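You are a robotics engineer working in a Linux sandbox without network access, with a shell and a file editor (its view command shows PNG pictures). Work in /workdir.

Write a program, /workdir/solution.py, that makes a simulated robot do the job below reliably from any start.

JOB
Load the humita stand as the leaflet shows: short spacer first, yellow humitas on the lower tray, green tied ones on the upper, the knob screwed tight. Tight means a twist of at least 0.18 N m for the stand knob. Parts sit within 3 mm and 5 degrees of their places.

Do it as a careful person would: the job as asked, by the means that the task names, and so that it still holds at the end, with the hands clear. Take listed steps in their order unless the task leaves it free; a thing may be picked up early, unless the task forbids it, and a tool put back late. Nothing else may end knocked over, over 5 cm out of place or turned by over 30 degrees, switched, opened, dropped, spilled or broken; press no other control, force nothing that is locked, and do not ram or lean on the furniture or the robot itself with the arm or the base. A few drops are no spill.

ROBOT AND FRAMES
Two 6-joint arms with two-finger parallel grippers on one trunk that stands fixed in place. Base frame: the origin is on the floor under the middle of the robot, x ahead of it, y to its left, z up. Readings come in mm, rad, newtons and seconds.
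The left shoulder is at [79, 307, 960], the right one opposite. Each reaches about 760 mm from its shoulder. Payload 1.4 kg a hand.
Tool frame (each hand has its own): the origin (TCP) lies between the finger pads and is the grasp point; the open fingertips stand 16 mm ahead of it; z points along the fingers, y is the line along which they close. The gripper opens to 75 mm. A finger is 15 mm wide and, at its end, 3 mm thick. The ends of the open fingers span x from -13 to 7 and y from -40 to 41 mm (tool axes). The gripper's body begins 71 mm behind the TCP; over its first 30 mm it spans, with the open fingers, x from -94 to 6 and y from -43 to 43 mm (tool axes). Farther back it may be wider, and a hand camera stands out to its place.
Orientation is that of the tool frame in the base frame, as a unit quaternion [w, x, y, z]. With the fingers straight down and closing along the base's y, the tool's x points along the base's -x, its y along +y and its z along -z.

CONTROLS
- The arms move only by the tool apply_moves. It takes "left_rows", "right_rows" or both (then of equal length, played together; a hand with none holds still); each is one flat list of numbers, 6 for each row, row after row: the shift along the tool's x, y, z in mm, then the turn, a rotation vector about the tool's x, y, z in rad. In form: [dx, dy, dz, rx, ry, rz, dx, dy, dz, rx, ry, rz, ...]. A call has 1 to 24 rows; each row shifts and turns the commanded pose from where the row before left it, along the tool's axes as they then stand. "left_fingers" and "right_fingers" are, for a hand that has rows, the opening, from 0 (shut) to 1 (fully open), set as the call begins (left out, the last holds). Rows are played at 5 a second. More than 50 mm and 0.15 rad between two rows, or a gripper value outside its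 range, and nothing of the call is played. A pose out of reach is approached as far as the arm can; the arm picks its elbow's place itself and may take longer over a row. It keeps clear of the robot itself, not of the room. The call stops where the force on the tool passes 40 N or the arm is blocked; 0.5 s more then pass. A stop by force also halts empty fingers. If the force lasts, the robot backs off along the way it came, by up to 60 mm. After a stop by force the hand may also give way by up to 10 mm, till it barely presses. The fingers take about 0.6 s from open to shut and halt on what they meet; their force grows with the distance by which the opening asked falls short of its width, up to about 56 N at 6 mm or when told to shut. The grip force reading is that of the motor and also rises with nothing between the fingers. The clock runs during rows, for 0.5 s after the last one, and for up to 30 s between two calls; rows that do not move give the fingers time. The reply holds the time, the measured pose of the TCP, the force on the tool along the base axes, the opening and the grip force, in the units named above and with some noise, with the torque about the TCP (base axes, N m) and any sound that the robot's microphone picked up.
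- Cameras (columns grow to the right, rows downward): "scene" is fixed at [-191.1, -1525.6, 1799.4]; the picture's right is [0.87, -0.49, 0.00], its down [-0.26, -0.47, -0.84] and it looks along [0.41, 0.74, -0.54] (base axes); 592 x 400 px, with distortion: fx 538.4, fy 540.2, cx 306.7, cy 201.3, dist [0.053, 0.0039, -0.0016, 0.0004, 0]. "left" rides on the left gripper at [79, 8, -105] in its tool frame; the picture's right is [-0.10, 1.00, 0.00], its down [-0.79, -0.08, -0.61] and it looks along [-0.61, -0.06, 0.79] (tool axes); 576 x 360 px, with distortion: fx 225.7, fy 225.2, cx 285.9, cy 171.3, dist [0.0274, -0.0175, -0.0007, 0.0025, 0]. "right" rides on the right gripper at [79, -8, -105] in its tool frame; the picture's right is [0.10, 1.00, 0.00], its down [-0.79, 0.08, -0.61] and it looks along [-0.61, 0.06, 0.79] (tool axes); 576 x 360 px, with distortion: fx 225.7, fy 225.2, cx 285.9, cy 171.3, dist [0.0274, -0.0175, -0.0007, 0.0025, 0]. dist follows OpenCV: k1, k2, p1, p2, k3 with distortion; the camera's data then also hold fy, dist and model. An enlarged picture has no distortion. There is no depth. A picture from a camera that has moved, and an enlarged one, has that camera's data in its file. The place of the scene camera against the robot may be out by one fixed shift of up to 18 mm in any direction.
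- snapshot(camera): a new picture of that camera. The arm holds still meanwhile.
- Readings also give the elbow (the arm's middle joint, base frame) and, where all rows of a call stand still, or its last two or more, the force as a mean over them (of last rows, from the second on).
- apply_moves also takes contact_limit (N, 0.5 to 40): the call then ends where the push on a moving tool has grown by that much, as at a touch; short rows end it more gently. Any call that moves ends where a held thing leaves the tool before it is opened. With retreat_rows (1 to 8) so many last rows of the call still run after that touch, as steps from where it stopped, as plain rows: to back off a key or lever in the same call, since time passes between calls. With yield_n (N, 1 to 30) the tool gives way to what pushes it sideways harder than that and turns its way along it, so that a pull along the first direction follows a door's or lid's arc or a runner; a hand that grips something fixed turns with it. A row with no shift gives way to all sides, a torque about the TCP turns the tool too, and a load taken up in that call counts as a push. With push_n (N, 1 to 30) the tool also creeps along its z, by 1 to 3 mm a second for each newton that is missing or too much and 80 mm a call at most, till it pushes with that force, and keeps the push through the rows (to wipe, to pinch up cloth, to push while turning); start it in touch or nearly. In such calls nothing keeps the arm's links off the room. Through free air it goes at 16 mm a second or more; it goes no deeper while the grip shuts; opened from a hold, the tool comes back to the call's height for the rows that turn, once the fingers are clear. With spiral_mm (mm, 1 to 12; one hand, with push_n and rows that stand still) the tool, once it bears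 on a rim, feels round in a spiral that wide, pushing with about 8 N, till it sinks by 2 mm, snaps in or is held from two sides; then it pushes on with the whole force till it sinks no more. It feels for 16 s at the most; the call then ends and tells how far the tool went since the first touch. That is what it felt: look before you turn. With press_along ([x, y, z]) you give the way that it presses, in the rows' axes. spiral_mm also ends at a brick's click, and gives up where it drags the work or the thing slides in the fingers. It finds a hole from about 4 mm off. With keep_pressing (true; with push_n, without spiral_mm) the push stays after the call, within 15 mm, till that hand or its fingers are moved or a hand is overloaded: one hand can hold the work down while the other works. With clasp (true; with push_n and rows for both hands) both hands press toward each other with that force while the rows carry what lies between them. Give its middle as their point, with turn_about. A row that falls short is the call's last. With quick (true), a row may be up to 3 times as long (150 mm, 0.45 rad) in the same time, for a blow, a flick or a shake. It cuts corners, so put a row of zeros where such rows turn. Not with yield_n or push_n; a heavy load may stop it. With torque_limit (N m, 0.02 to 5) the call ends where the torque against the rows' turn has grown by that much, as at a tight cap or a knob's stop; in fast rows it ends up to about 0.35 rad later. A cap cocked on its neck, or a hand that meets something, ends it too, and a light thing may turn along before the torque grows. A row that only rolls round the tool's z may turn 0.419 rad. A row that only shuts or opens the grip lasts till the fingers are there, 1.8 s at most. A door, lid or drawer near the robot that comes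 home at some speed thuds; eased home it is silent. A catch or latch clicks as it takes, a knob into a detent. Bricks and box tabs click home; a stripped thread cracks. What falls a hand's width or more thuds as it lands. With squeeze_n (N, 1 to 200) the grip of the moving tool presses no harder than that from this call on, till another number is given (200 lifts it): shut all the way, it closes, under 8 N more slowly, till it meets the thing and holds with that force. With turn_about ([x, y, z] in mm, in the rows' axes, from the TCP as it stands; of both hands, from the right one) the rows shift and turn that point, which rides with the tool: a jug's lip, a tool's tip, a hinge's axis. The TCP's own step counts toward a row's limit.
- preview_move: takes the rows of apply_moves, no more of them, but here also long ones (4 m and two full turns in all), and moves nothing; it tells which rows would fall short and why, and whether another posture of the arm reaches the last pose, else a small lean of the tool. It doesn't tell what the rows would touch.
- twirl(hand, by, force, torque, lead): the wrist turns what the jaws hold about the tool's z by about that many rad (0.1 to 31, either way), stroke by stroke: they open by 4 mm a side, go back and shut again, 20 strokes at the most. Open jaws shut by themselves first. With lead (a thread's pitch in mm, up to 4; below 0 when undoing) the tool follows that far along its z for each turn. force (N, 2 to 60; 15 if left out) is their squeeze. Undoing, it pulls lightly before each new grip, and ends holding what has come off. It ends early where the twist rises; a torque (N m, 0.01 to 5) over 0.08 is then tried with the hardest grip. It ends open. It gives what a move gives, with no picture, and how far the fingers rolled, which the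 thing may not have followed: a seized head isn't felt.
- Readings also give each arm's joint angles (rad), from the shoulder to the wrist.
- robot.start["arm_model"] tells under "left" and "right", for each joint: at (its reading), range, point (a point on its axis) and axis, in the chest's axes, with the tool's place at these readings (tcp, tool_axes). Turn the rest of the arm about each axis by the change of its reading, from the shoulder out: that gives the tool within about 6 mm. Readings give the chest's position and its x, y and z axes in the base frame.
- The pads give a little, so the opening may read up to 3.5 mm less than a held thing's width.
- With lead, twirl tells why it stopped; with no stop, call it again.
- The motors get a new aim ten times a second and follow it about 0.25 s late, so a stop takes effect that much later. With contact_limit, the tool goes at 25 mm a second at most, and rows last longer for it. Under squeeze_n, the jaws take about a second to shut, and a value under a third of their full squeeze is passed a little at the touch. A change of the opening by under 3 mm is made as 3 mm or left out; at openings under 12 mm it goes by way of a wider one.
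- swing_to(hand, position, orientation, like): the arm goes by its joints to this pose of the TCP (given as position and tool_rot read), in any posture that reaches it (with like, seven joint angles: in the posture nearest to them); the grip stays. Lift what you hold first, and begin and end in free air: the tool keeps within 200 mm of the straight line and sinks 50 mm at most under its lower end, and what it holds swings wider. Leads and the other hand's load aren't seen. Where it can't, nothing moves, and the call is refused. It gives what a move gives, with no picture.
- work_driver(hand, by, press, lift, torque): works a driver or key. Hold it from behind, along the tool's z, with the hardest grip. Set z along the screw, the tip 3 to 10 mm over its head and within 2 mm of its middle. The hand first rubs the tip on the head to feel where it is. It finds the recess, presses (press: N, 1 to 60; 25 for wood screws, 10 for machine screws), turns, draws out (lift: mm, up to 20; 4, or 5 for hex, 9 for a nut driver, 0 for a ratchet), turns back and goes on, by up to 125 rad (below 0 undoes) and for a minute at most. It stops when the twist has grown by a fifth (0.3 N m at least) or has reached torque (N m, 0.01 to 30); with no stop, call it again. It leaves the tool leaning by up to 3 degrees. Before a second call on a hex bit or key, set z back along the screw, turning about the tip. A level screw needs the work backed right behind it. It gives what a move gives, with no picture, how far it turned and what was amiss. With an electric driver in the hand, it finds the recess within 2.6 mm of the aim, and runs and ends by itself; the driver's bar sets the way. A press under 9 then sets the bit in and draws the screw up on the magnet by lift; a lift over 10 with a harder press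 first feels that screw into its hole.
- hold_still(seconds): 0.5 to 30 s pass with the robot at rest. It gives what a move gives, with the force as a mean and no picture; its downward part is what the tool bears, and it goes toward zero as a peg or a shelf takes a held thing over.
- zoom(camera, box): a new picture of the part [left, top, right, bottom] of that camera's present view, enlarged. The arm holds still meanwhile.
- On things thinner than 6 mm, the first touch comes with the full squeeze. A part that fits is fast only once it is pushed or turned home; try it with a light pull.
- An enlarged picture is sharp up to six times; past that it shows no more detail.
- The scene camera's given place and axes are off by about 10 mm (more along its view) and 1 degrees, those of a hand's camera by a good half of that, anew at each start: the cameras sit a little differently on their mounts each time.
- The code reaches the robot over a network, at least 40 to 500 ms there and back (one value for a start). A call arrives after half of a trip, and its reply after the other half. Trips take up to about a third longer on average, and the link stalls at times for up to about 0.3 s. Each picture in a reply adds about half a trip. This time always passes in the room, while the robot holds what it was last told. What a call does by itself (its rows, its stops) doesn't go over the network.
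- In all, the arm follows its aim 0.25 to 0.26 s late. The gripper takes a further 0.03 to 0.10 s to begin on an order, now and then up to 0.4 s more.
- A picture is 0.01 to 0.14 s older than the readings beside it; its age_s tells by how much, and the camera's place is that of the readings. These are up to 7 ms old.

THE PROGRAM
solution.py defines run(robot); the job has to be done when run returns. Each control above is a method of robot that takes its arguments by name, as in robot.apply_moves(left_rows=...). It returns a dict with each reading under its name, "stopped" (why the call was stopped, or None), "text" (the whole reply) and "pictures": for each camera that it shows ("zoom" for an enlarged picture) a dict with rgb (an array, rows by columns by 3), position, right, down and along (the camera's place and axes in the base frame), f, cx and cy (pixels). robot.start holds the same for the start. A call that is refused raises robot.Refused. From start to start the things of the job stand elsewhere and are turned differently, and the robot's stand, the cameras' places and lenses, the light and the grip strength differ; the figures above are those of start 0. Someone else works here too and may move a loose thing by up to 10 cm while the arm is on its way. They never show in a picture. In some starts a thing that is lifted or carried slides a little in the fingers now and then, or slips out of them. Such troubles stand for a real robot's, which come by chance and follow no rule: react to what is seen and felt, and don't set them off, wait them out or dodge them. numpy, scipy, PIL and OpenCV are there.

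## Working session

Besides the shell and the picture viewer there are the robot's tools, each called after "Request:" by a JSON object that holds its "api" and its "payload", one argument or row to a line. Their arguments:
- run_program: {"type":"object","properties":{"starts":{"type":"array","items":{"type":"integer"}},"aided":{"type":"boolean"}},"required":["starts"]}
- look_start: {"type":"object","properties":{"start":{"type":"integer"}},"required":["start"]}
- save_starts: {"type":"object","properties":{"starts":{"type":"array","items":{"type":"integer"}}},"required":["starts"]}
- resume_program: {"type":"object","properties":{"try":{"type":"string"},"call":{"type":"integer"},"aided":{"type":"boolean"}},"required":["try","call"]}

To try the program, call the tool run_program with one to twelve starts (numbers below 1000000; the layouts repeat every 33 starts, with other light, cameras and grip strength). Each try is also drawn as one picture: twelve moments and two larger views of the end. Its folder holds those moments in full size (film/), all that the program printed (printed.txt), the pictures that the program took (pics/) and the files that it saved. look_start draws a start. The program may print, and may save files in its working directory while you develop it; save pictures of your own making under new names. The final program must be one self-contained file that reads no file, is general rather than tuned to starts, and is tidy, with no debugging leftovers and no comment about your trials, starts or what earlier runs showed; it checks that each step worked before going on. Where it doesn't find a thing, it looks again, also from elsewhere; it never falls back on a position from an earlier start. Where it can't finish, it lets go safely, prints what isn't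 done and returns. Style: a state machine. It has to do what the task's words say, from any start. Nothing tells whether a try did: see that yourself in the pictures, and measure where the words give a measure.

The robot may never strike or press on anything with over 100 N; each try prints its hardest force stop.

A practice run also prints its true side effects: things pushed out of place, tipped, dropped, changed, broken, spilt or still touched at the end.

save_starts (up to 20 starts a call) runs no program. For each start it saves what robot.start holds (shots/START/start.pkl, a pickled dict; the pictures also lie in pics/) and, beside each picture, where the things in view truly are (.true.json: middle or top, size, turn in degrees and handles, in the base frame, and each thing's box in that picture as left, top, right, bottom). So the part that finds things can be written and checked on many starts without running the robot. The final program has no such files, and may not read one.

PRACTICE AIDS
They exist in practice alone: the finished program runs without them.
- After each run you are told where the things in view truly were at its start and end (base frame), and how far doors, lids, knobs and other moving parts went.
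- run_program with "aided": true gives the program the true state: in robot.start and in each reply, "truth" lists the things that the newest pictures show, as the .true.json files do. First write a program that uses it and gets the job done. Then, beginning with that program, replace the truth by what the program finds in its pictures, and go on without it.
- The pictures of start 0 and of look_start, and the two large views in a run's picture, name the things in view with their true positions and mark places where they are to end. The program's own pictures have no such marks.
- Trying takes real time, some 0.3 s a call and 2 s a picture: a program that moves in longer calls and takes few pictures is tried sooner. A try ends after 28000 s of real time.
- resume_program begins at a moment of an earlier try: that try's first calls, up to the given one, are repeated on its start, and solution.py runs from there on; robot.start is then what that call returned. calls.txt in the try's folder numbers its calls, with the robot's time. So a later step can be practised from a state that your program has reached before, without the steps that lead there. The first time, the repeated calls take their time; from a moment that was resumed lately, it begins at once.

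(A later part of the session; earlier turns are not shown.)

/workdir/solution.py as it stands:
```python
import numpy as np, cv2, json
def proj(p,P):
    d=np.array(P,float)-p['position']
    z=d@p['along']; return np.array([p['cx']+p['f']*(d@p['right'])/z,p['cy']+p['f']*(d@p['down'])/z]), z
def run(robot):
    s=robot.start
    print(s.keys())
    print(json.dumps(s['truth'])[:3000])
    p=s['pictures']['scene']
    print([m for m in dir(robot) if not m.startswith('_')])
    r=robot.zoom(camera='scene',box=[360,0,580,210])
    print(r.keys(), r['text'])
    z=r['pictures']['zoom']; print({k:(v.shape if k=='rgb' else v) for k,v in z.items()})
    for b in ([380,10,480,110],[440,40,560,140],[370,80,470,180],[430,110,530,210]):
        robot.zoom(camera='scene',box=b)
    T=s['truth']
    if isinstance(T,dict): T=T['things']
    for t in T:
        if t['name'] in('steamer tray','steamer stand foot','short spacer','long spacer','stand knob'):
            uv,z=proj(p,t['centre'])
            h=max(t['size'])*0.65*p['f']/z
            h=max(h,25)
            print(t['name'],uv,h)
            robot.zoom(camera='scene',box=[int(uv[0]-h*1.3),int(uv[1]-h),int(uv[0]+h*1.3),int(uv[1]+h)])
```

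```bash
cd /workdir; ls -R runs/004_start3; cat runs/004_start3/calls.txt; head -c 1200 runs/004_start3/printed.txt; cat > dev/sheet.py <<'E'
import sys,cv2,numpy as np
def sheet(files,out,cols=3,w=592,h=400):
    ims=[]
    for f in files:
        im=cv2.imread(f); s=min(w/im.shape[1],h/im.shape[0]); im=cv2.resize(im,None,fx=s,fy=s,interpolation=cv2.INTER_CUBIC if s>1 else cv2.INTER_AREA)
        c=np.zeros((h,w,3),np.uint8); c[:im.shape[0],:im.shape[1]]=im[:h,:w]
        cv2.putText(c,f.split('/')[-1][:-4],(3,14),0,0.5,(0,255,255),1); ims.append(c)
    while len(ims)%cols: ims.append(np.zeros((h,w,3),np.uint8))
    cv2.imwrite(out,np.vstack([np.hstack(ims[i:i+cols]) for i in range(0,len(ims),cols)]))
if __name__=='__main__':
    sheet(sys.argv[5:],sys.argv[1],int(sys.argv[2]),int(sys.argv[3]),int(sys.argv[4]))
E
python3 dev/sheet.py dev/s.png 3 592 400 $(ls runs/004_start3/pics/*zoom*.png)
```

```text
runs/004_start3:
calls.txt
film
film.png
pics
printed.txt
solution.py

runs/004_start3/film:
00_0s.png
01_0s.png
02_0s.png
03_0s.png
04_0s.png
05_0s.png
06_5s.png
07_5s.png
08_5s.png
09_5s.png
10_5s.png
11_5s.png

runs/004_start3/pics:
000_left.json
000_left.png
000_right.json
000_right.png
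000_scene.json
000_scene.png
001_zoom.json
001_zoom.png
002_zoom.json
002_zoom.png
003_zoom.json
003_zoom.png
004_zoom.json
004_zoom.png
005_zoom.json
005_zoom.png
006_zoom.json
006_zoom.png
007_zoom.json
007_zoom.png
008_zoom.json
008_zoom.png
009_zoom.json
009_zoom.png
010_zoom.json
010_zoom.png
011_zoom.json
011_zoom.png
1 0.2 s zoom
2 0.6 s zoom
3 1.1 s zoom
4 1.5 s zoom
5 1.9 s zoom
6 2.4 s zoom
7 2.9 s zoom
8 3.3 s zoom
9 3.7 s zoom
10 4.1 s zoom
11 4.6 s zoom
dict_keys(['stopped', 'text', 'clock', 'left_position', 'left_tool_rot', 'left_contact_force', 'left_moment', 'left_gripper_width', 'left_finger_force', 'left_joint angles', 'left_elbow', 'right_position', 'right_tool_rot', 'right_contact_force', 'right_moment', 'right_gripper_width', 'right_finger_force', 'right_joint angles', 'right_elbow', 'chest position', 'chest axes', 'truth', 'pictures', 'arm_model'])
[{"name": "steamer stand foot", "centre": [614.0, -54.0, 813.0], "size": [140.0, 140.0, 146.0], "yaw": -162.0, "tilt": 0, "foot_top_z": [740.0, 886.0]}, {"name": "short spacer", "centre": [456.0, -36.0, 751.0], "size": [25.0, 24.0, 22.0], "yaw": -15.0, "tilt": 0, "foot_top_z": [740.0, 762.0]}, {"name": "steamer tray", "centre": [647.0, 299.0, 755.0], "size": [238.0, 238.0, 30.0], "yaw": 95.0, "tilt": 0, "foot_top_z": [740.0, 770.0]}, {"name": "cheese humita", "centre": [379.0, 56.0, 758.0], "size": [90.0, 44.0, 25.0], "yaw": -145.0, "tilt": 9, "foot_top_z": [739.0, 777.0]}, {"name": "cheese humita", "centre": [407.0, 183.0, 758.0], "size": [90.0, 44.0, 25.0], "yaw": -2.0, "tilt": 0, "foot_top_z": [746.0, 771.0]}, {"name": "cheese humita", "centre": [403.0, 261.0, 758.0], "size"
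```

View /workdir/dev/s.png

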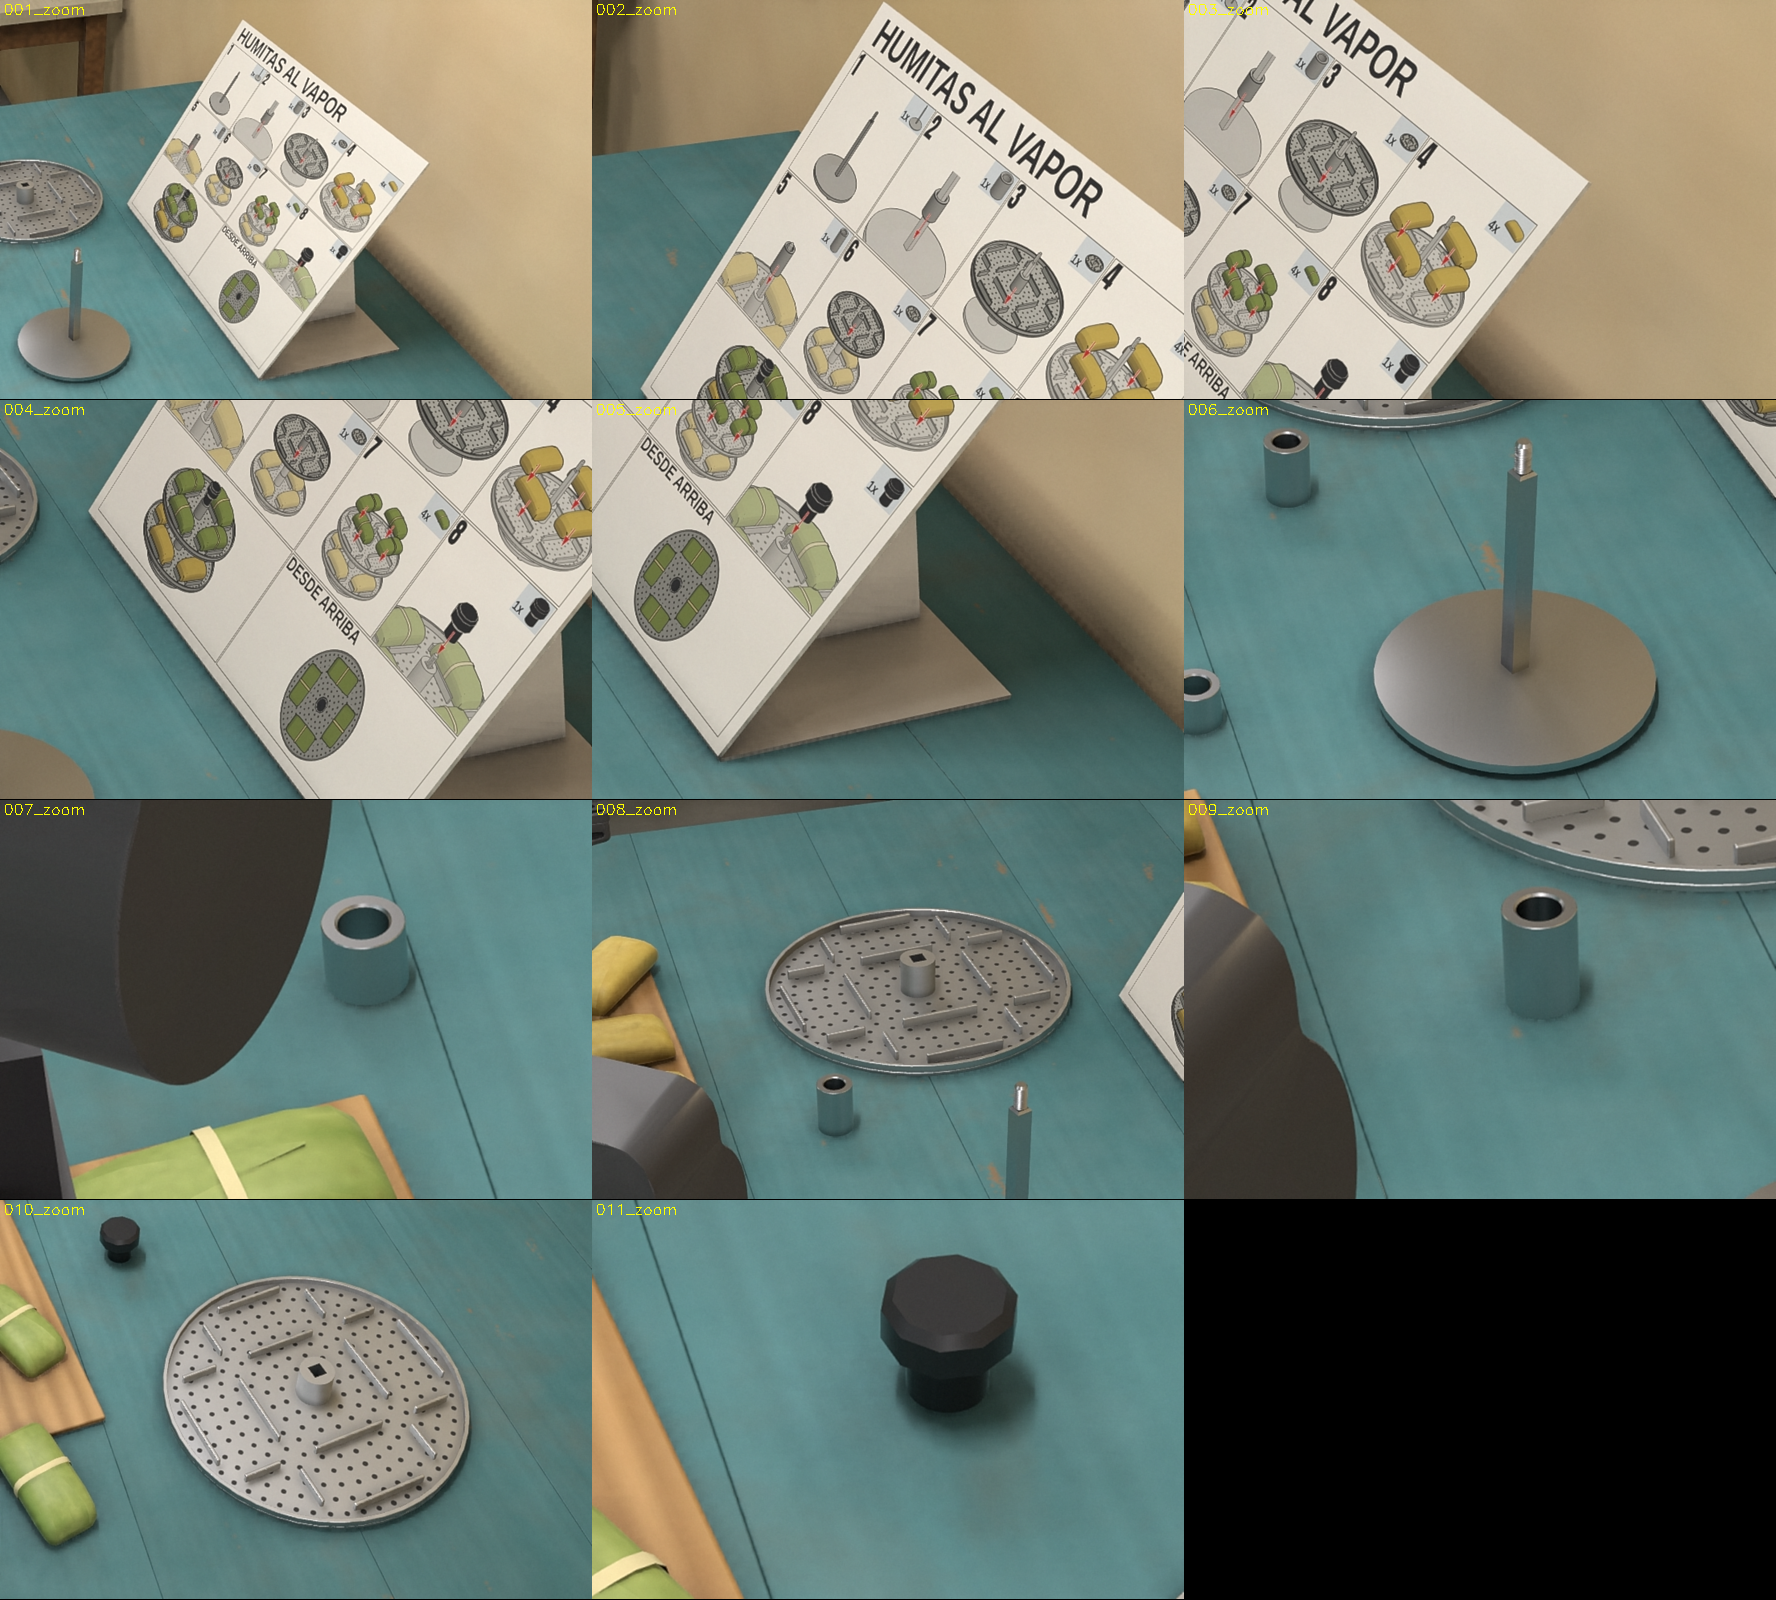

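View /workdir/runs/004_start3/film.png

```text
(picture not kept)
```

```bash
cd /workdir; cat > dev/geo.py <<'E'
import pickle,json,numpy as np
np.set_printoptions(precision=2,suppress=True,linewidth=160)
def truth(s):
    T={}
    for c in ('scene','left','right'):
        for t in json.load(open(f'/workdir/shots/{s}/pics/000_{c}.true.json'))['things']:
            T[(t['name'],tuple(t['centre']))]=t
    return list(T.values())
def load(s): return pickle.load(open(f'/workdir/shots/{s}/start.pkl','rb'))
if __name__=='__main__':
  for s in (0,1,7,12):
    d=load(s)
    for side in('left','right'):
        m=d['arm_model'][side]; P=np.array(m['point']);A=np.array(m['axis']);R=np.array(m['tool_axes']).T;t=np.array(m['tcp'])
        M=np.array([A[5],-A[6]]).T; k=np.linalg.lstsq(M,P[6]-P[5],rcond=None)[0]; W=P[5]+k[0]*A[5]
        u=P[3]-P[1]; f=P[4]-P[3]; w=W-P[4]; rad=(P[1]-P[0])*[1,1,0]; rad/=np.linalg.norm(rad)
        ang=lambda v: np.arctan2(v@rad,v[2])
        print(s,side,P[0],np.linalg.norm((P[1]-P[0])[:2]).round(2),P[1][2],np.array([np.linalg.norm(x) for x in (u,f,w)]),'W in tool',R.T@(W-t),'ang',np.array([ang(u)-m['at'][1],ang(f)-ang(u)-m['at'][3],(ang(w)-ang(f)-m['at'][4]+np.pi)%(2*np.pi)-np.pi])*100,R.T@A[6])
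  for s in range(33):
    T=truth(s)
    rr=lambda c:min(np.hypot(c[0]-60,c[1]-300),np.hypot(c[0]-60,c[1]+300))
    g=lambda n:[int(rr(t['centre'])) for t in T if t['name']==n]
    B=sorted([t for t in T if 'board' in t['name']],key=lambda t:t['centre'][1])
    print(s,'foot',g('steamer stand foot'),'tray',g('steamer tray'),'sp',g('short spacer'),g('long spacer'),'knob',g('stand knob'),'hum',max(g('cheese humita')),max(g('sweet humita')),'boards x',B[0]['centre'][0],B[1]['centre'][0],'gap',B[0]['centre'][1]+160,B[1]['centre'][1]-160,'maxtilt',max(t['tilt'] for t in T))
E
python3 dev/geo.py
```

```text
0 left [ 60.  300.  -40.9] 20.04 0.0 [264.03 252.22  74.  ] W in tool [ -44.06    0.08 -166.29] ang [ -0.03 -23.98  23.9 ] [ 0. -0. -1.]
0 right [  60.  -300.   -40.9] 20.03 0.0 [264.03 252.23  73.98] W in tool [ -44.02   -0.05 -166.29] ang [  0.01 -24.01  24.08] [-0. -0.  1.]
1 left [ 60.  300.  -40.9] 20.02 0.0 [263.95 252.26  73.99] W in tool [ -44.04    0.   -166.23] ang [ -0.   -24.02  24.08] [-0.  0. -1.]
1 right [  60.  -300.   -40.9] 20.03 0.0 [264.03 252.28  73.95] W in tool [ -44.04   -0.02 -166.31] ang [ -0.01 -23.98  23.99] [ 0. -0.  1.]
7 left [ 60.  300.  -40.9] 19.99 0.0 [263.97 252.18  74.03] W in tool [ -43.97   -0.01 -166.28] ang [  0.01 -24.07  24.01] [ 0. -0. -1.]
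7 right [  60.  -300.   -40.9] 19.96 0.0 [264.03 252.18  73.92] W in tool [ -44.03   -0.06 -166.36] ang [  0.03 -24.01  23.91] [0. 0. 1.]
12 left [ 60.  300.  -40.9] 19.97 0.0 [263.97 252.25  74.06] W in tool [ -44.08   -0.01 -166.29] ang [  0.02 -24.06  24.  ] [ 0. -0. -1.]
12 right [  60.  -300.   -40.9] 20.01 0.0 [263.98 252.27  73.94] W in tool [ -44.09   -0.03 -166.34] ang [ -0.01 -24.    23.99] [ 0. -0.  1.]
0 foot [689] tray [650, 673] sp [563] [512] knob [545] hum 502 501 boards x 480.0 474.0 gap -238.0 -53.0 maxtilt 5
1 foot [639] tray [507, 529] sp [449] [483] knob [469] hum 524 461 boards x 358.0 349.0 gap -114.0 30.0 maxtilt 0
2 foot [556] tray [508, 531] sp [428] [599] knob [449] hum 355 477 boards x 363.0 362.0 gap -66.0 85.0 maxtilt 0
3 foot [606] tray [587, 592] sp [475] [510] knob [478] hum 401 386 boards x 407.0 405.0 gap -96.0 62.0 maxtilt 9
4 foot [628] tray [616, 615] sp [668] [517] knob [737] hum 503 410 boards x 451.0 463.0 gap -134.0 16.0 maxtilt 4
5 foot [684] tray [624, 638] sp [558] [480] knob [535] hum 430 461 boards x 475.0 461.0 gap -178.0 22.0 maxtilt 12
6 foot [629] tray [566, 557] sp [660] [565] knob [457] hum 398 403 boards x 405.0 419.0 gap -90.0 85.0 maxtilt 14
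7 foot [695] tray [633, 615] sp [484] [650] knob [572] hum 533 620 boards x 454.0 455.0 gap -77.0 104.0 maxtilt 4
8 foot [678] tray [634, 645] sp [497] [553] knob [486] hum 492 661 boards x 459.0 463.0 gap -228.0 -103.0 maxtilt 15
9 foot [557] tray [544, 547] sp [555] [459] knob [464] hum 417 438 boards x 369.0 363.0 gap -213.0 -57.0 maxtilt 7
10 foot [589] tray [514, 546] sp [320] [373] knob [423] hum 391 361 boards x 364.0 362.0 gap -63.0 135.0 maxtilt 9
11 foot [568] tray [489, 485] sp [358] [347] knob [402] hum 451 512 boards x 305.0 327.0 gap -17.0 139.0 maxtilt 5
12 foot [487] tray [489, 519] sp [640] [323] knob [401] hum 379 370 boards x 313.0 292.0 gap -199.0 24.0 maxtilt 14
13 foot [671] tray [700, 689] sp [665] [752] knob [530] hum 492 524 boards x 513.0 507.0 gap -250.0 -10.0 maxtilt 4
14 foot [549] tray [524, 517] sp [548] [356] knob [429] hum 453 348 boards x 361.0 356.0 gap -74.0 110.0 maxtilt 6
15 foot [706] tray [660, 638] sp [585] [482] knob [531] hum 612 515 boards x 462.0 452.0 gap -85.0 106.0 maxtilt 7
16 foot [525] tray [540, 543] sp [504] [565] knob [393] hum 648 393 boards x 369.0 377.0 gap -208.0 11.0 maxtilt 13
17 foot [578] tray [585, 595] sp [448] [390] knob [475] hum 485 453 boards x 412.0 416.0 gap -239.0 -80.0 maxtilt 16
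18 foot [660] tray [597, 582] sp [532] [499] knob [619] hum 427 379 boards x 413.0 412.0 gap -150.0 35.0 maxtilt 11
19 foot [687] tray [642, 615] sp [403] [422] knob [638] hum 504 529 boards x 465.0 466.0 gap -241.0 -53.0 maxtilt 6
20 foot [647] tray [566, 589] sp [503] [623] knob [398] hum 347 512 boards x 412.0 407.0 gap -35.0 128.0 maxtilt 18
21 foot [549] tray [544, 537] sp [417] [341] knob [577] hum 479 377 boards x 364.0 366.0 gap -178.0 -18.0 maxtilt 7
22 foot [538] tray [470, 477] sp [338] [465] knob [433] hum 330 336 boards x 333.0 312.0 gap -110.0 35.0 maxtilt 0
23 foot [632] tray [574, 558] sp [409] [587] knob [500] hum 459 381 boards x 405.0 403.0 gap -102.0 70.0 maxtilt 7
24 foot [682] tray [674, 663] sp [535] [696] knob [628] hum 521 501 boards x 512.0 510.0 gap -185.0 -24.0 maxtilt 4
25 foot [655] tray [580, 556] sp [432] [422] knob [463] hum 391 431 boards x 404.0 416.0 gap -140.0 66.0 maxtilt 0
26 foot [657] tray [640, 633] sp [442] [374] knob [638] hum 495 541 boards x 462.0 438.0 gap -235.0 -92.0 maxtilt 7
27 foot [453] tray [491, 494] sp [306] [536] knob [608] hum 382 433 boards x 320.0 315.0 gap -215.0 -104.0 maxtilt 0
28 foot [634] tray [576, 586] sp [500] [513] knob [429] hum 377 379 boards x 415.0 412.0 gap -98.0 85.0 maxtilt 0
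29 foot [656] tray [594, 550] sp [546] [584] knob [453] hum 422 411 boards x 402.0 420.0 gap -27.0 183.0 maxtilt 0
30 foot [682] tray [610, 619] sp [568] [383] knob [497] hum 495 446 boards x 468.0 462.0 gap -206.0 -15.0 maxtilt 15
31 foot [519] tray [514, 522] sp [649] [686] knob [530] hum 418 457 boards x 377.0 362.0 gap -82.0 85.0 maxtilt 0
32 foot [513] tray [475, 471] sp [650] [307] knob [430] hum 293 463 boards x 314.0 300.0 gap -128.0 79.0 maxtilt 11
```

```bash
cd /workdir; cat > dev/base.py <<'E'
import numpy as np, cv2, pickle
from scipy.spatial.transform import Rotation as Rot
np.set_printoptions(precision=2,suppress=True,linewidth=160)
def rv(v): return Rot.from_rotvec(v).as_matrix()
def logR(R): return Rot.from_matrix(R).as_rotvec()
def Rx(a): return rv([a,0,0])
def Ry(a): return rv([0,a,0])
def Rz(a): return rv([0,0,a])
def qR(q): return Rot.from_quat([q[1],q[2],q[3],q[0]]).as_matrix()
def Rq(R):
    q=Rot.from_matrix(R).as_quat(); return [float(q[3]),float(q[0]),float(q[1]),float(q[2])]
def toolR(az,tilt):
    return Rz(az)@Ry(np.pi-tilt)
SG={'left':1,'right':-1}
WT=np.array([-44.04,0,-166.3])
def fk(side,q):
    """q: az, sh, el, wp, wy, roll (unified signs)"""
    A=Rz(q[0]); p=np.array([60,300*SG[side],960.])+A@[20,0,0]
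    p=p+A@Ry(q[1])@[0,0,264.]+A@Ry(q[1]+q[2]-0.24)@[0,0,252.25]
    R=A@Ry(q[1]+q[2]+q[3]); p=p+R@[0,0,74.]
    R=R@Rx(q[4])@Rz(q[5])
    return p-R@WT,R
def uq(side,j):
    s=SG[side]; return np.array([-s*j[0],j[1],j[3],j[4],-s*(j[5]-np.pi/2),-s*j[6]])
def ik(side,p,R):
    W=np.asarray(p)+R@WT-[60,300*SG[side],960.]
    az=np.arctan2(W[1],W[0]); M=Rz(-az)@R
    wy=-np.arcsin(M[1,2]); pit=np.arctan2(M[0,2],M[2,2])%(2*np.pi); roll=np.arctan2(M[1,0],M[1,1])
    r=np.hypot(W[0],W[1])-20-74*np.sin(pit); z=W[2]-74*np.cos(pit); d=np.hypot(r,z)
    c=(d*d-264**2-252.25**2)/(2*264*252.25); e=np.arccos(np.clip(c,-1,1))
    sh=np.arctan2(r,z)-np.arctan2(252.25*np.sin(e),264+252.25*np.cos(e))
    return np.array([az,sh,e+0.24,pit-sh-e-0.24,wy,roll]),516.25-d
class Hand:
    def __init__(s,robot,side,log=None):
        s.robot,s.side=robot,side; s.log=log if log is not None else []; s.read(robot.start); s.cp,s.cR=s.p.copy(),s.R.copy()
    def read(s,r):
        s.r=r; k=s.side+'_'
        s.p=np.array(r[k+'position']); s.R=qR(r[k+'tool_rot']); s.F=np.array(r[k+'contact_force']); s.M=np.array(r[k+'moment']); s.w=r[k+'gripper_width']; s.gf=r[k+'finger_force']; s.q=uq(s.side,r[k+'joint angles'])
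    def rows(s,p,R,step=40,astep=0.12):
        p=np.array(p,float); p0,R0=s.cp,s.cR; w=logR(R0.T@R)
        n=int(max(1,np.ceil(np.linalg.norm(p-p0)/step),np.ceil(np.linalg.norm(w)/astep))); out=[]
        for k in range(1,n+1):
            pk=p0+(p-p0)*k/n; Rk=R0@rv(w*k/n)
            out.append(list(s.cR.T@(pk-s.cp))+list(logR(s.cR.T@Rk))); s.cp,s.cR=pk,Rk
        return out
    def play(s,rows,fingers=None,**kw):
        for i in range(0,len(rows),24):
            a={s.side+'_rows':[float(x) for r in rows[i:i+24] for x in r]}
            if fingers is not None: a[s.side+'_fingers']=fingers
            r=s.robot.apply_moves(**a,**kw); s.read(r)
            if r['stopped']: print('STOP',r['stopped']); break
        return r
    def go(s,p,R=None,fingers=None,step=40,wait=0,**kw):
        return s.play(s.rows(p,s.cR if R is None else R,step)+[[0]*6]*wait,fingers,**kw)
    def show(s,tag=''):
        print(tag,s.side,'t',s.r['clock'],'p',s.p,'err',s.p-s.cp,'rot',np.degrees(logR(s.R@s.cR.T)),'F',s.F,'M',s.M,'w',s.w,s.gf)
def things(r,name): return [t for t in r['truth'] if t['name']==name]
def proj(p,P):
    d=np.array(P,float)-p['position']
    z=d@p['along']; return np.array([p['cx']+p['f']*(d@p['right'])/z,p['cy']+p['f']*(d@p['down'])/z]), z
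E
cat > dev/e1.py <<'E'
import time
def run(robot):
    H=Hand(robot,'right'); L=Hand(robot,'left')
    tr=min(things(robot.start,'steamer tray'),key=lambda t:t['centre'][1]); c=np.array(tr['centre'])
    t=time.time()
    r=H.go(c+[-30,0,110],toolR(0,0)); H.show(); print(r['text']); print(r['pictures'].keys(),time.time()-t)
    print(H.q,ik('right',H.p,H.R),fk('right',H.q)[0])
    t=time.time()
    r=robot.snapshot(camera='right'); print(r['text'],r.keys(),time.time()-t)
    t=time.time()
    for b in ([144,90,432,270],[238,141,334,201],[190,150,382,270]):
        r=robot.zoom(camera='right',box=b); print(r['text'],{k:(v.shape if k=='rgb' else v) for k,v in r['pictures']['zoom'].items()},time.time()-t)
    for d in ([1,0,0],[0,1,0],[0,0,1]):
        for k in (1,1,1,1,1,1,-1,-1,-1,-1,-1,-1,-1,-1):
            H.go(H.cp+np.array(d)*k*1.5); H.show(str(d)+str(k))
    print(time.time()-t)
    H.go(H.cp,fingers=0,wait=5); H.show('shut'); robot.snapshot(camera='right')
    H.go(H.cp,fingers=0.33,wait=5); H.show('third'); robot.snapshot(camera='right')
E
cat dev/base.py dev/e1.py > solution.py
cd dev; python3 -c "
from base import *; from geo import load
for s in (0,1,2):
  d=load(s)
  for side in SG:
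    q=uq(side,d[side+'_joint angles']); p,R=fk(side,q); print(p-d[side+'_position'],np.degrees(logR(R.T@qR(d[side+'_tool_rot']))),ik(side,p,R)[0]-q)
"
```

```text
[ 0.03 -0.16 -0.02] [-0.04  0.06 -0.06] [ 0. -0.  0. -0.  0.  0.]
[ 0.08 -0.2   0.29] [-0.04  0.02 -0.06] [ 0.  0. -0.  0.  0.  0.]
[0.06 0.04 0.23] [ 0.05  0.03 -0.01] [-0. -0.  0. -0. -0. -0.]
[ 0.04 -0.19 -0.23] [-0.1  -0.09 -0.06] [-0.  0. -0.  0.  0. -0.]
[ 0.51 -0.37 -0.09] [-0.03  0.14  0.  ] [ 0. -0.  0.  0.  0.  0.]
[-0.32  0.09  0.28] [ 0.01 -0.09 -0.  ] [ 0. -0.  0.  0.  0.  0.]
```

Request:
{"api": "run_program", "payload": {
  "starts": [22],
  "aided": true
}}

```text
start 22: the program ran to its end; ended at 49 s after 51 calls; force stops 0; side effects: none; picture: runs/005_start22/film.png
truly, at the start (base frame, mm): steamer stand foot middle [548.0, -72.0, 813.0], turned 150.0 degrees; short spacer middle [254.0, -23.0, 751.0], turned 80.0 degrees; steamer tray middle [527.0, 245.0, 755.0], turned -94.0 degrees; cheese humita middle [295.0, 71.0, 758.0], turned -159.0 degrees; cheese humita middle [312.0, 156.0, 758.0], turned -4.0 degrees; cheese humita middle [266.0, 251.0, 758.0], turned -79.0 degrees; cheese humita middle [353.0, 452.0, 752.0], turned 68.0 degrees; long spacer middle [416.0, 0.0, 758.0], turned 42.0 degrees; steamer tray middle [536.0, -333.0, 755.0], turned -89.0 degrees; sweet humita middle [346.0, -123.0, 758.0], turned -64.0 degrees; sweet humita middle [349.0, -256.0, 758.0], turned -160.0 degrees; sweet humita middle [304.0, -515.0, 752.0], turned 12.0 degrees; sweet humita middle [286.0, -374.0, 758.0], turned 73.0 degrees; stand knob middle [431.0, 75.0, 756.0], turned -166.0 degrees; cheese humita board middle [312.0, 195.0, 743.0], turned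 -90.0 degrees; sweet humita board middle [333.0, -270.0, 743.0], turned -91.0 degrees
truly, at the end (base frame, mm): steamer stand foot middle [548.0, -72.0, 813.0], turned 150.0 degrees; short spacer middle [254.0, -23.0, 751.0], turned 80.0 degrees; steamer tray middle [527.0, 245.0, 755.0], turned -94.0 degrees; cheese humita middle [295.0, 71.0, 758.0], turned -159.0 degrees; cheese humita middle [312.0, 156.0, 758.0], turned -4.0 degrees; cheese humita middle [266.0, 251.0, 758.0], turned -79.0 degrees; cheese humita middle [353.0, 452.0, 752.0], turned 68.0 degrees; long spacer middle [416.0, 0.0, 758.0], turned 42.0 degrees; steamer tray middle [536.0, -333.0, 755.0], turned -89.0 degrees; sweet humita middle [346.0, -123.0, 758.0], turned -64.0 degrees; sweet humita middle [349.0, -256.0, 758.0], turned -160.0 degrees; sweet humita middle [304.0, -515.0, 752.0], turned 12.0 degrees; sweet humita middle [286.0, -374.0, 758.0], turned 73.0 degrees; stand knob middle [431.0, 75.0, 756.0], turned -166.0 degrees; sweet humita board middle [333.0, -270.0, 743.0], turned -91.0 degrees; cheese humita board middle [312.0, 195.0, 743.0], turned -90.0 degrees
 p [ 499.7 -332.   855.2] err [-3.3  4.  -9.8] rot [ 0.11  1.6  -0.34] F [ 2.2  0.1 -1.4] M [-0.01  0.01 -0.08] w 75.0 0.0
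[0, 0, 1]1 right t 31.4 p [ 499.7 -332.4  855.3] err [ -3.3   3.6 -11.2] rot [ 0.11  1.6  -0.34] F [ 2.1  1.  -1.3] M [-0.01 -0.04 -0.06] w 75.0 0.0
[0, 0, 1]1 right t 32.3 p [ 499.7 -332.4  855.6] err [ -3.3   3.6 -12.4] rot [ 0.11  1.6  -0.34] F [-0.8  0.7 -1.5] M [-0.03 -0.09 -0.03] w 75.0 0.1
[0, 0, 1]1 right t 33.2 p [ 499.2 -332.5  855.6] err [ -3.8   3.5 -13.9] rot [ 0.11  1.72 -0.34] F [-1.2  0.5 -2.7] M [-0.01 -0.07 -0.05] w 75.0 0.0
[0, 0, 1]1 right t 34.2 p [ 498.3 -332.6  856.1] err [ -4.7   3.4 -14.9] rot [ 0.11  1.95 -0.34] F [-0.6  1.  -3. ] M [-0.03 -0.04 -0.05] w 75.0 0.1
[0, 0, 1]1 right t 35.1 p [ 498.7 -332.6  857.3] err [ -4.3   3.4 -15.2] rot [ 0.11  1.95 -0.34] F [-2.5  0.7 -2.8] M [-0.02 -0.09 -0.04] w 75.0 0.0
[0, 0, 1]1 right t 36.0 p [ 498.9 -332.8  858.7] err [ -4.1   3.2 -15.3] rot [ 0.11  1.83 -0.34] F [-2.6  0.7 -2.8] M [-0.04 -0.06 -0.11] w 75.0 0.1
[0, 0, 1]-1 right t 37.0 p [ 498.8 -332.9  858.9] err [ -4.2   3.1 -13.6] rot [ 0.11  1.83 -0.34] F [ 3.   0.4 -1.9] M [-0.03 -0.04 -0.06] w 75.0 0.1
[0, 0, 1]-1 right t 37.9 p [ 498.9 -333.7  859. ] err [ -4.1   2.3 -12. ] rot [ 0.11  1.72 -0.34] F [ 4.5 -0.1 -1.2] M [ 0.    0.01 -0.03] w 75.0 0.2
[0, 0, 1]-1 right t 38.8 p [ 499.1 -333.7  859.1] err [ -3.9   2.3 -10.4] rot [ 0.11  1.72 -0.34] F [ 0.9  0.5 -1.5] M [ 0.01  0.01 -0.05] w 75.0 0.1
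[0, 0, 1]-1 right t 39.8 p [ 499.1 -333.8  859.1] err [-3.9  2.2 -8.9] rot [ 0.11  1.72 -0.34] F [ 2.7  0.8 -0.7] M [-0.02  0.04 -0.05] w 75.0 0.2
[0, 0, 1]-1 right t 40.8 p [ 499.2 -333.8  859.1] err [-3.8  2.2 -7.4] rot [ 0.11  1.72 -0.34] F [ 3.  -0.1 -1.6] M [ 0.    0.04 -0.09] w 75.0 0.2
[0, 0, 1]-1 right t 41.7 p [ 500.4 -334.2  858.7] err [-2.6  1.8 -6.3] rot [ 0.11  1.26 -0.34] F [ 8.6 -0.6  0.9] M [ 0.01  0.03 -0.04] w 75.0 0.1
[0, 0, 1]-1 right t 42.6 p [ 501.2 -334.1  858.6] err [-1.8  1.9 -4.9] rot [ 0.11  1.15 -0.34] F [ 5.4 -0.7  0.8] M [ 0.    0.1  -0.05] w 75.0 0.0
[0, 0, 1]-1 right t 43.6 p [ 501.6 -334.   857.9] err [-1.4  2.  -4.1] rot [ 0.11  1.03 -0.34] F [ 8.6 -0.3  0.8] M [ 0.03  0.03 -0.06] w 75.0 0.0
58.0173454284668
shut right t 46.1 p [ 501.5 -333.8  856. ] err [-1.5  2.2 -6. ] rot [ 0.11  1.03 -0.34] F [ 8.2 -1.   0.8] M [ 0.03  0.06 -0.03] w 0.0 44.1
third right t 48.6 p [ 501.5 -333.8  856.1] err [-1.5  2.2 -5.9] rot [ 0.11  1.15 -0.34] F [ 5.5 -0.1 -0.3] M [ 0.    0.03 -0.07] w 25.1 0.1
```

```bash
cd /workdir; head -62 runs/005_start22/printed.txt | cut -c1-260; ls runs/005_start22/pics/*.png;  python3 dev/sheet.py dev/s.png 3 640 400 $(ls runs/005_start22/pics/*.png | tail -6)
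```

```text
 right t 2.6 p [ 510.  -331.8  869. ] err [4.  1.2 4. ] rot [ 0.   -1.72 -1.15] F [-8.6 -0.4 -2. ] M [ 0.06 -0.02 -0.09] w 75.0 0.0
clock: 2.6
left_position: [310.0, 120.5, 965.4]
left_tool_rot: [0.002, 0.005, 1.0, -0.004]
left_contact_force: [0.0, -0.6, 0.8]
left_moment: [-0.01, 0.0, 0.02]
left_gripper_width: 75.0
left_finger_force: 0.1
left_joint angles: [0.546, 0.271, 0.0, 1.574, 1.288, 1.566, 0.536]
left_elbow: [137.0, 253.1, 1214.1]
right_position: [510.0, -331.8, 869.0]
right_tool_rot: [0.015, 0.01, 1.0, 0.0]
right_contact_force: [-8.6, -0.4, -2.0]
right_moment: [0.06, -0.02, -0.09]
right_gripper_width: 75.0
right_finger_force: 0.0
right_joint angles: [-0.066, 0.955, 0.0, 0.866, 1.292, 1.571, -0.045]
right_elbow: [294.9, -315.9, 1112.8]
right joints allow a turn about the tool's z of: [2.094, -1.92]
chest position: [-0.1, 0.0, 960.1]
chest axes: [[1.0, 0.0, 0.0], [0.0, 1.0, 0.0001], [0.0, -0.0001, 1.0]]
dict_keys([]) 2.7261056900024414
[-0.07  0.95  0.87  1.29  0.   -0.04] (array([-0.07,  0.96,  0.86,  1.29, -0.  , -0.05]), np.float64(24.741704867235285)) [ 509.52 -331.73  868.46]
taken dict_keys(['stopped', 'text', 'taken', 'truth', 'pictures']) 0.976050853729248
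1.99 times; it has an f, cx and cy of its own {'position': array([ 425.7, -340.3,  972.5]), 'right': array([-0.09,  1.  , -0.  ]), 'down': array([0.78, 0.07, 0.62]), 'along': array([ 0.62,  0.05, -0.78]), 'f': 450.0, 'cx': 285.2, 'cy': 161.7, 'age_s': 0.027, '
5.96 times; it has an f, cx and cy of its own {'position': array([ 425.7, -340.4,  972.5]), 'right': array([-0.09,  1.  , -0.  ]), 'down': array([0.78, 0.07, 0.62]), 'along': array([ 0.62,  0.05, -0.78]), 'f': 1345.2, 'cx': 287.9, 'cy': 180.7, 'age_s': 0.022, 
2.99 times; it has an f, cx and cy of its own {'position': array([ 425.7, -340.4,  972.5]), 'right': array([-0.09,  1.  , -0.  ]), 'down': array([0.78, 0.07, 0.62]), 'along': array([ 0.62,  0.05, -0.78]), 'f': 674.6, 'cx': 288.5, 'cy': 63.6, 'age_s': 0.038, 'r
[1, 0, 0]1 right t 4.9 p [ 507.3 -333.8  870.8] err [-0.2 -0.8  5.8] rot [ 0.   -0.92 -0.69] F [-12.2   1.   -1.4] M [ 0.   -0.08 -0.04] w 75.0 0.0
[1, 0, 0]1 right t 5.8 p [ 508.9 -333.9  869.9] err [-0.1 -0.9  4.9] rot [ 0.   -0.8  -0.57] F [-12.7   0.7  -1.5] M [ 0.   -0.07 -0.04] w 75.0 0.0
[1, 0, 0]1 right t 6.8 p [ 510.6 -333.3  870.5] err [ 0.1 -0.3  5.5] rot [ 0.   -0.92 -0.57] F [-12.2   0.1  -1.1] M [ 0.02 -0.03  0.02] w 75.0 0.1
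[1, 0, 0]1 right t 7.8 p [ 510.6 -333.4  869.6] err [-1.4 -0.4  4.6] rot [ 0.   -0.8  -0.57] F [-12.4   0.5  -1.5] M [-0.03 -0.05 -0.04] w 75.0 0.0
[1, 0, 0]1 right t 8.7 p [ 513.4 -333.5  868.9] err [-0.1 -0.5  3.9] rot [ 0.   -0.92 -0.57] F [-12.4   0.5  -2.4] M [ 0.02 -0.05 -0.05] w 75.0 0.0
[1, 0, 0]1 right t 9.6 p [ 514.7 -333.3  870.1] err [-0.3 -0.3  5.1] rot [ 0.   -0.92 -0.57] F [-13.1   0.7  -2.1] M [ 0.   -0.07 -0.07] w 75.0 0.1
[1, 0, 0]-1 right t 10.6 p [ 514.1 -333.4  870. ] err [ 0.6 -0.4  5. ] rot [ 0.   -0.8  -0.57] F [-4.9  0.3 -0.6] M [ 0.   -0.03 -0.03] w 75.0 0.0
[1, 0, 0]-1 right t 11.5 p [ 513.9 -333.4  870. ] err [ 1.9 -0.4  5. ] rot [ 0.   -0.92 -0.46] F [ 1.7 -0.6  0.8] M [ 0.05  0.02 -0.04] w 75.0 0.1
[1, 0, 0]-1 right t 12.4 p [ 511.8 -333.3  868.4] err [ 1.3 -0.3  3.4] rot [ 0.   -0.34 -0.46] F [5.4 0.  2.6] M [ 0.    0.02 -0.05] w 75.0 0.0
[1, 0, 0]-1 right t 13.6 p [ 507.  -333.2  863.5] err [-2.  -0.2 -1.5] rot [ 0.11  0.57 -0.57] F [ 7.3 -0.1  1.3] M [ 0.01  0.05 -0.03] w 75.0 0.1
[1, 0, 0]-1 right t 14.5 p [ 505.5 -333.6  861. ] err [-2.  -0.6 -4. ] rot [ 0.11  0.92 -0.57] F [ 9.1 -0.4  1.1] M [ 0.02  0.09 -0.06] w 75.0 0.1
[1, 0, 0]-1 right t 15.4 p [ 503.2 -333.4  857.4] err [-2.8 -0.4 -7.6] rot [ 0.11  1.38 -0.57] F [ 9.8 -0.4  1. ] M [ 0.02  0.05 -0.04] w 75.0 0.1
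[1, 0, 0]-1 right t 16.4 p [ 502.  -333.1  855.4] err [-2.5 -0.1 -9.6] rot [ 0.11  1.6  -0.57] F [ 9.9 -0.4  0.9] M [ 0.02  0.07 -0.04] w 75.0 0.1
[1, 0, 0]-1 right t 17.3 p [ 500.1 -333.   854.7] err [ -2.9   0.  -10.3] rot [ 0.11  1.72 -0.57] F [11.2 -1.5  0.1] M [-0.02  0.02 -0.08] w 75.0 0.1
[0, 1, 0]1 right t 18.3 p [ 500.5 -332.5  854.3] err [ -2.5  -1.  -10.7] rot [ 0.11  1.6  -0.46] F [10.2  0.2  1.2] M [ 0.02  0.03 -0.02] w 75.0 0.1
[0, 1, 0]1 right t 19.2 p [ 499.2 -332.   853.8] err [ -3.8  -2.  -11.2] rot [ 0.11  1.72 -0.46] F [11.  -1.8  0.2] M [ 0.01  0.06 -0.03] w 75.0 0.0
[0, 1, 0]1 right t 20.1 p [ 499.2 -331.6  854.3] err [ -3.8  -3.1 -10.7] rot [ 0.11  1.72 -0.46] F [10.4 -1.7 -0.5] M [ 0.02  0.05 -0.05] w 75.0 0.1
[0, 1, 0]1 right t 21.1 p [ 499.3 -329.8  854.4] err [ -3.7  -2.8 -10.6] rot [ 0.11  1.72 -0.23] F [10.3 -1.7 -0.2] M [-0.02  0.06 -0.01] w 75.0 0.0
[0, 1, 0]1 right t 22.0 p [ 499.5 -328.6  854.3] err [ -3.5  -3.1 -10.7] rot [ 0.11  1.72 -0.11] F [ 9.7 -1.7  1. ] M [-0.03  0.05  0.03] w 75.0 0.1
[0, 1, 0]1 right t 22.9 p [ 499.6 -327.7  854.4] err [ -3.4  -3.7 -10.6] rot [0.11 1.72 0.  ] F [ 6.1 -0.9 -0.4] M [-0.02  0.04  0.08] w 75.0 0.0
[0, 1, 0]-1 right t 23.9 p [ 499.6 -327.6  854.5] err [ -3.4  -2.1 -10.5] rot [0.11 1.72 0.  ] F [ 5.2 -0.6 -0.8] M [-0.02  0.03  0.03] w 75.0 0.0
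[0, 1, 0]-1 right t 24.8 p [ 499.6 -327.8  854.6] err [ -3.4  -0.8 -10.4] rot [0.11 1.72 0.  ] F [ 4.9 -0.3 -1.2] M [-0.03 -0.02 -0.01] w 75.0 0.1
[0, 1, 0]-1 right t 25.7 p [ 499.5 -328.2  854.8] err [ -3.5   0.3 -10.2] rot [0.11 1.72 0.  ] F [ 4.4 -0.3 -1.8] M [ 0.   -0.01 -0.01] w 75.0 0.1
[0, 1, 0]-1 right t 26.6 p [ 499.7 -329.5  854.6] err [ -3.3   0.5 -10.4] rot [ 0.11  1.72 -0.23] F [ 4.4  0.7 -0.9] M [0.   0.04 0.  ] w 75.0 0.1
[0, 1, 0]-1 right t 27.6 p [ 499.7 -329.8  854.7] err [ -3.3   1.7 -10.3] rot [ 0.11  1.6  -0.23] F [ 2.9  0.6 -0.5] M [-0.01  0.04 -0.05] w 75.0 0.1
[0, 1, 0]-1 right t 28.5 p [ 499.8 -330.   854.8] err [ -3.2   3.  -10.2] rot [ 0.11  1.72 -0.23] F [-0.6  1.4 -2.3] M [-0.02  0.01 -0.04] w 75.0 0.0
[0, 1, 0]-1 right t 29.5 p [ 499.6 -331.   855.2] err [-3.4  3.5 -9.8] rot [ 0.11  1.6  -0.34] F [ 3.1  0.7 -0.8] M [ 0.    0.02 -0.05] w 75.0 0.1
[0, 1, 0]-1 right t 30.4 p [ 499.7 -332.   855.2] err [-3.3  4.  -9.8] rot [ 0.11  1.6  -0.34] F [ 2.2  0.1 -1.4] M [-0.01  0.01 -0.08] w 75.0 0.0
[0, 0, 1]1 right t 31.4 p [ 499.7 -332.4  855.3] err [ -3.3   3.6 -11.2] rot [ 0.11  1.6  -0.34] F [ 2.1  1.  -1.3] M [-0.01 -0.04 -0.06] w 75.0 0.0
[0, 0, 1]1 right t 32.3 p [ 499.7 -332.4  855.6] err [ -3.3   3.6 -12.4] rot [ 0.11  1.6  -0.34] F [-0.8  0.7 -1.5] M [-0.03 -0.09 -0.03] w 75.0 0.1
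[0, 0, 1]1 right t 33.2 p [ 499.2 -332.5  855.6] err [ -3.8   3.5 -13.9] rot [ 0.11  1.72 -0.34] F [-1.2  0.5 -2.7] M [-0.01 -0.07 -0.05] w 75.0 0.0
[0, 0, 1]1 right t 34.2 p [ 498.3 -332.6  856.1] err [ -4.7   3.4 -14.9] rot [ 0.11  1.95 -0.34] F [-0.6  1.  -3. ] M [-0.03 -0.04 -0.05] w 75.0 0.1
[0, 0, 1]1 right t 35.1 p [ 498.7 -332.6  857.3] err [ -4.3   3.4 -15.2] rot [ 0.11  1.95 -0.34] F [-2.5  0.7 -2.8] M [-0.02 -0.09 -0.04] w 75.0 0.0
[0, 0, 1]1 right t 36.0 p [ 498.9 -332.8  858.7] err [ -4.1   3.2 -15.3] rot [ 0.11  1.83 -0.34] F [-2.6  0.7 -2.8] M [-0.04 -0.06 -0.11] w 75.0 0.1
[0, 0, 1]-1 right t 37.0 p [ 498.8 -332.9  858.9] err [ -4.2   3.1 -13.6] rot [ 0.11  1.83 -0.34] F [ 3.   0.4 -1.9] M [-0.03 -0.04 -0.06] w 75.0 0.1
runs/005_start22/pics/000_left.png
runs/005_start22/pics/000_right.png
runs/005_start22/pics/000_scene.png
runs/005_start22/pics/002_right.png
runs/005_start22/pics/003_zoom.png
runs/005_start22/pics/004_zoom.png
runs/005_start22/pics/005_zoom.png
runs/005_start22/pics/057_right.png
runs/005_start22/pics/059_right.png
```

View /workdir/dev/s.png

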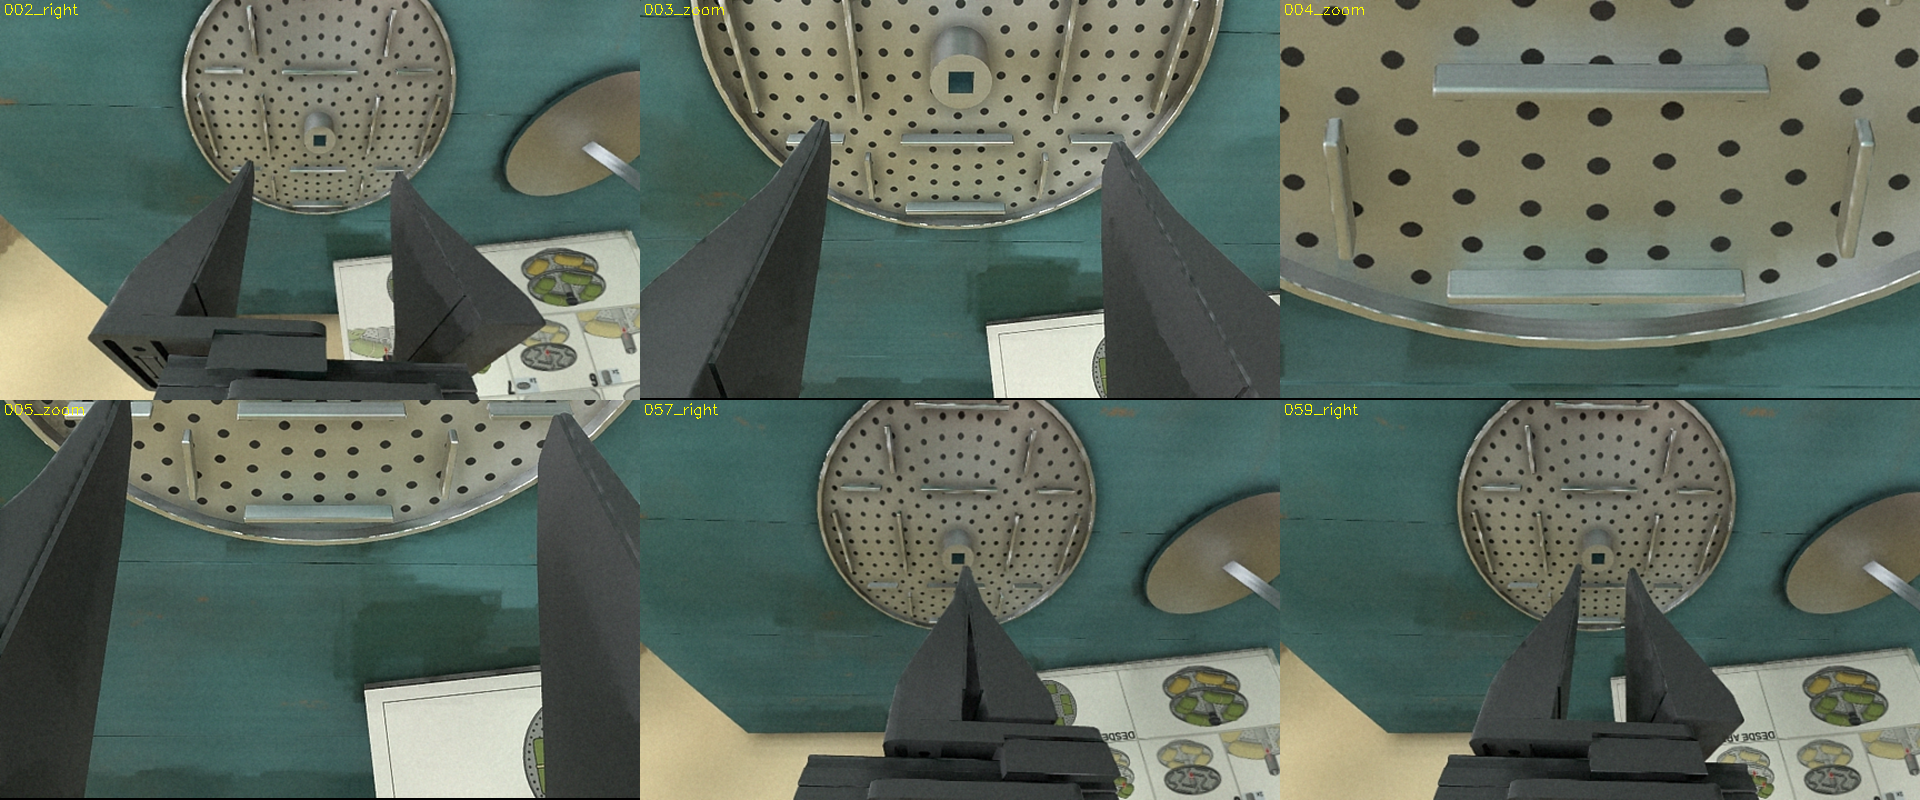

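```bash
cd /workdir; cat > dev/e2.py <<'E'
def qgo(H,q,n=1,wait=0,**kw):
    q0=ik(H.side,H.cp,H.cR)[0]; rows=[]
    for k in range(1,n+1): rows+=H.rows(*fk(H.side,q0+(q-q0)*k/n),step=49,astep=.149)
    return H.play(rows+[[0]*6]*wait,**kw)
def run(robot):
    log=[]
    for side in ('right','left'):
        H=Hand(robot,side)
        H.go([400,-300*-SG[side],900],toolR(0,0))
        def rec(tag): log.append((side,tag,H.r['clock'],ik(side,H.cp,H.cR)[0],ik(side,H.p,H.R)[0],H.q,H.F,H.M))
        q=ik(side,H.cp,H.cR)[0]
        rec('start')
        for k in [1]*8+[-1]*14+[1]*10:
            q=q+k*0.005; qgo(H,q); rec('step')
        for k in range(3):
            H.play([[0]*6]*5); rec('wait')
        for k in [1,1,-1,-1,-1,1]:
            q=q+k*0.08; qgo(H,q,2); rec('big')
            H.play([[0]*6]*3); rec('wait')
        for k in [1,-1,-1,1]:
            q=q+k*0.08; qgo(H,q,12); rec('slow')
    pickle.dump(log,open('log.pkl','wb'))
E
cat dev/base.py dev/e2.py > solution.py
```

```text
(no output)
```

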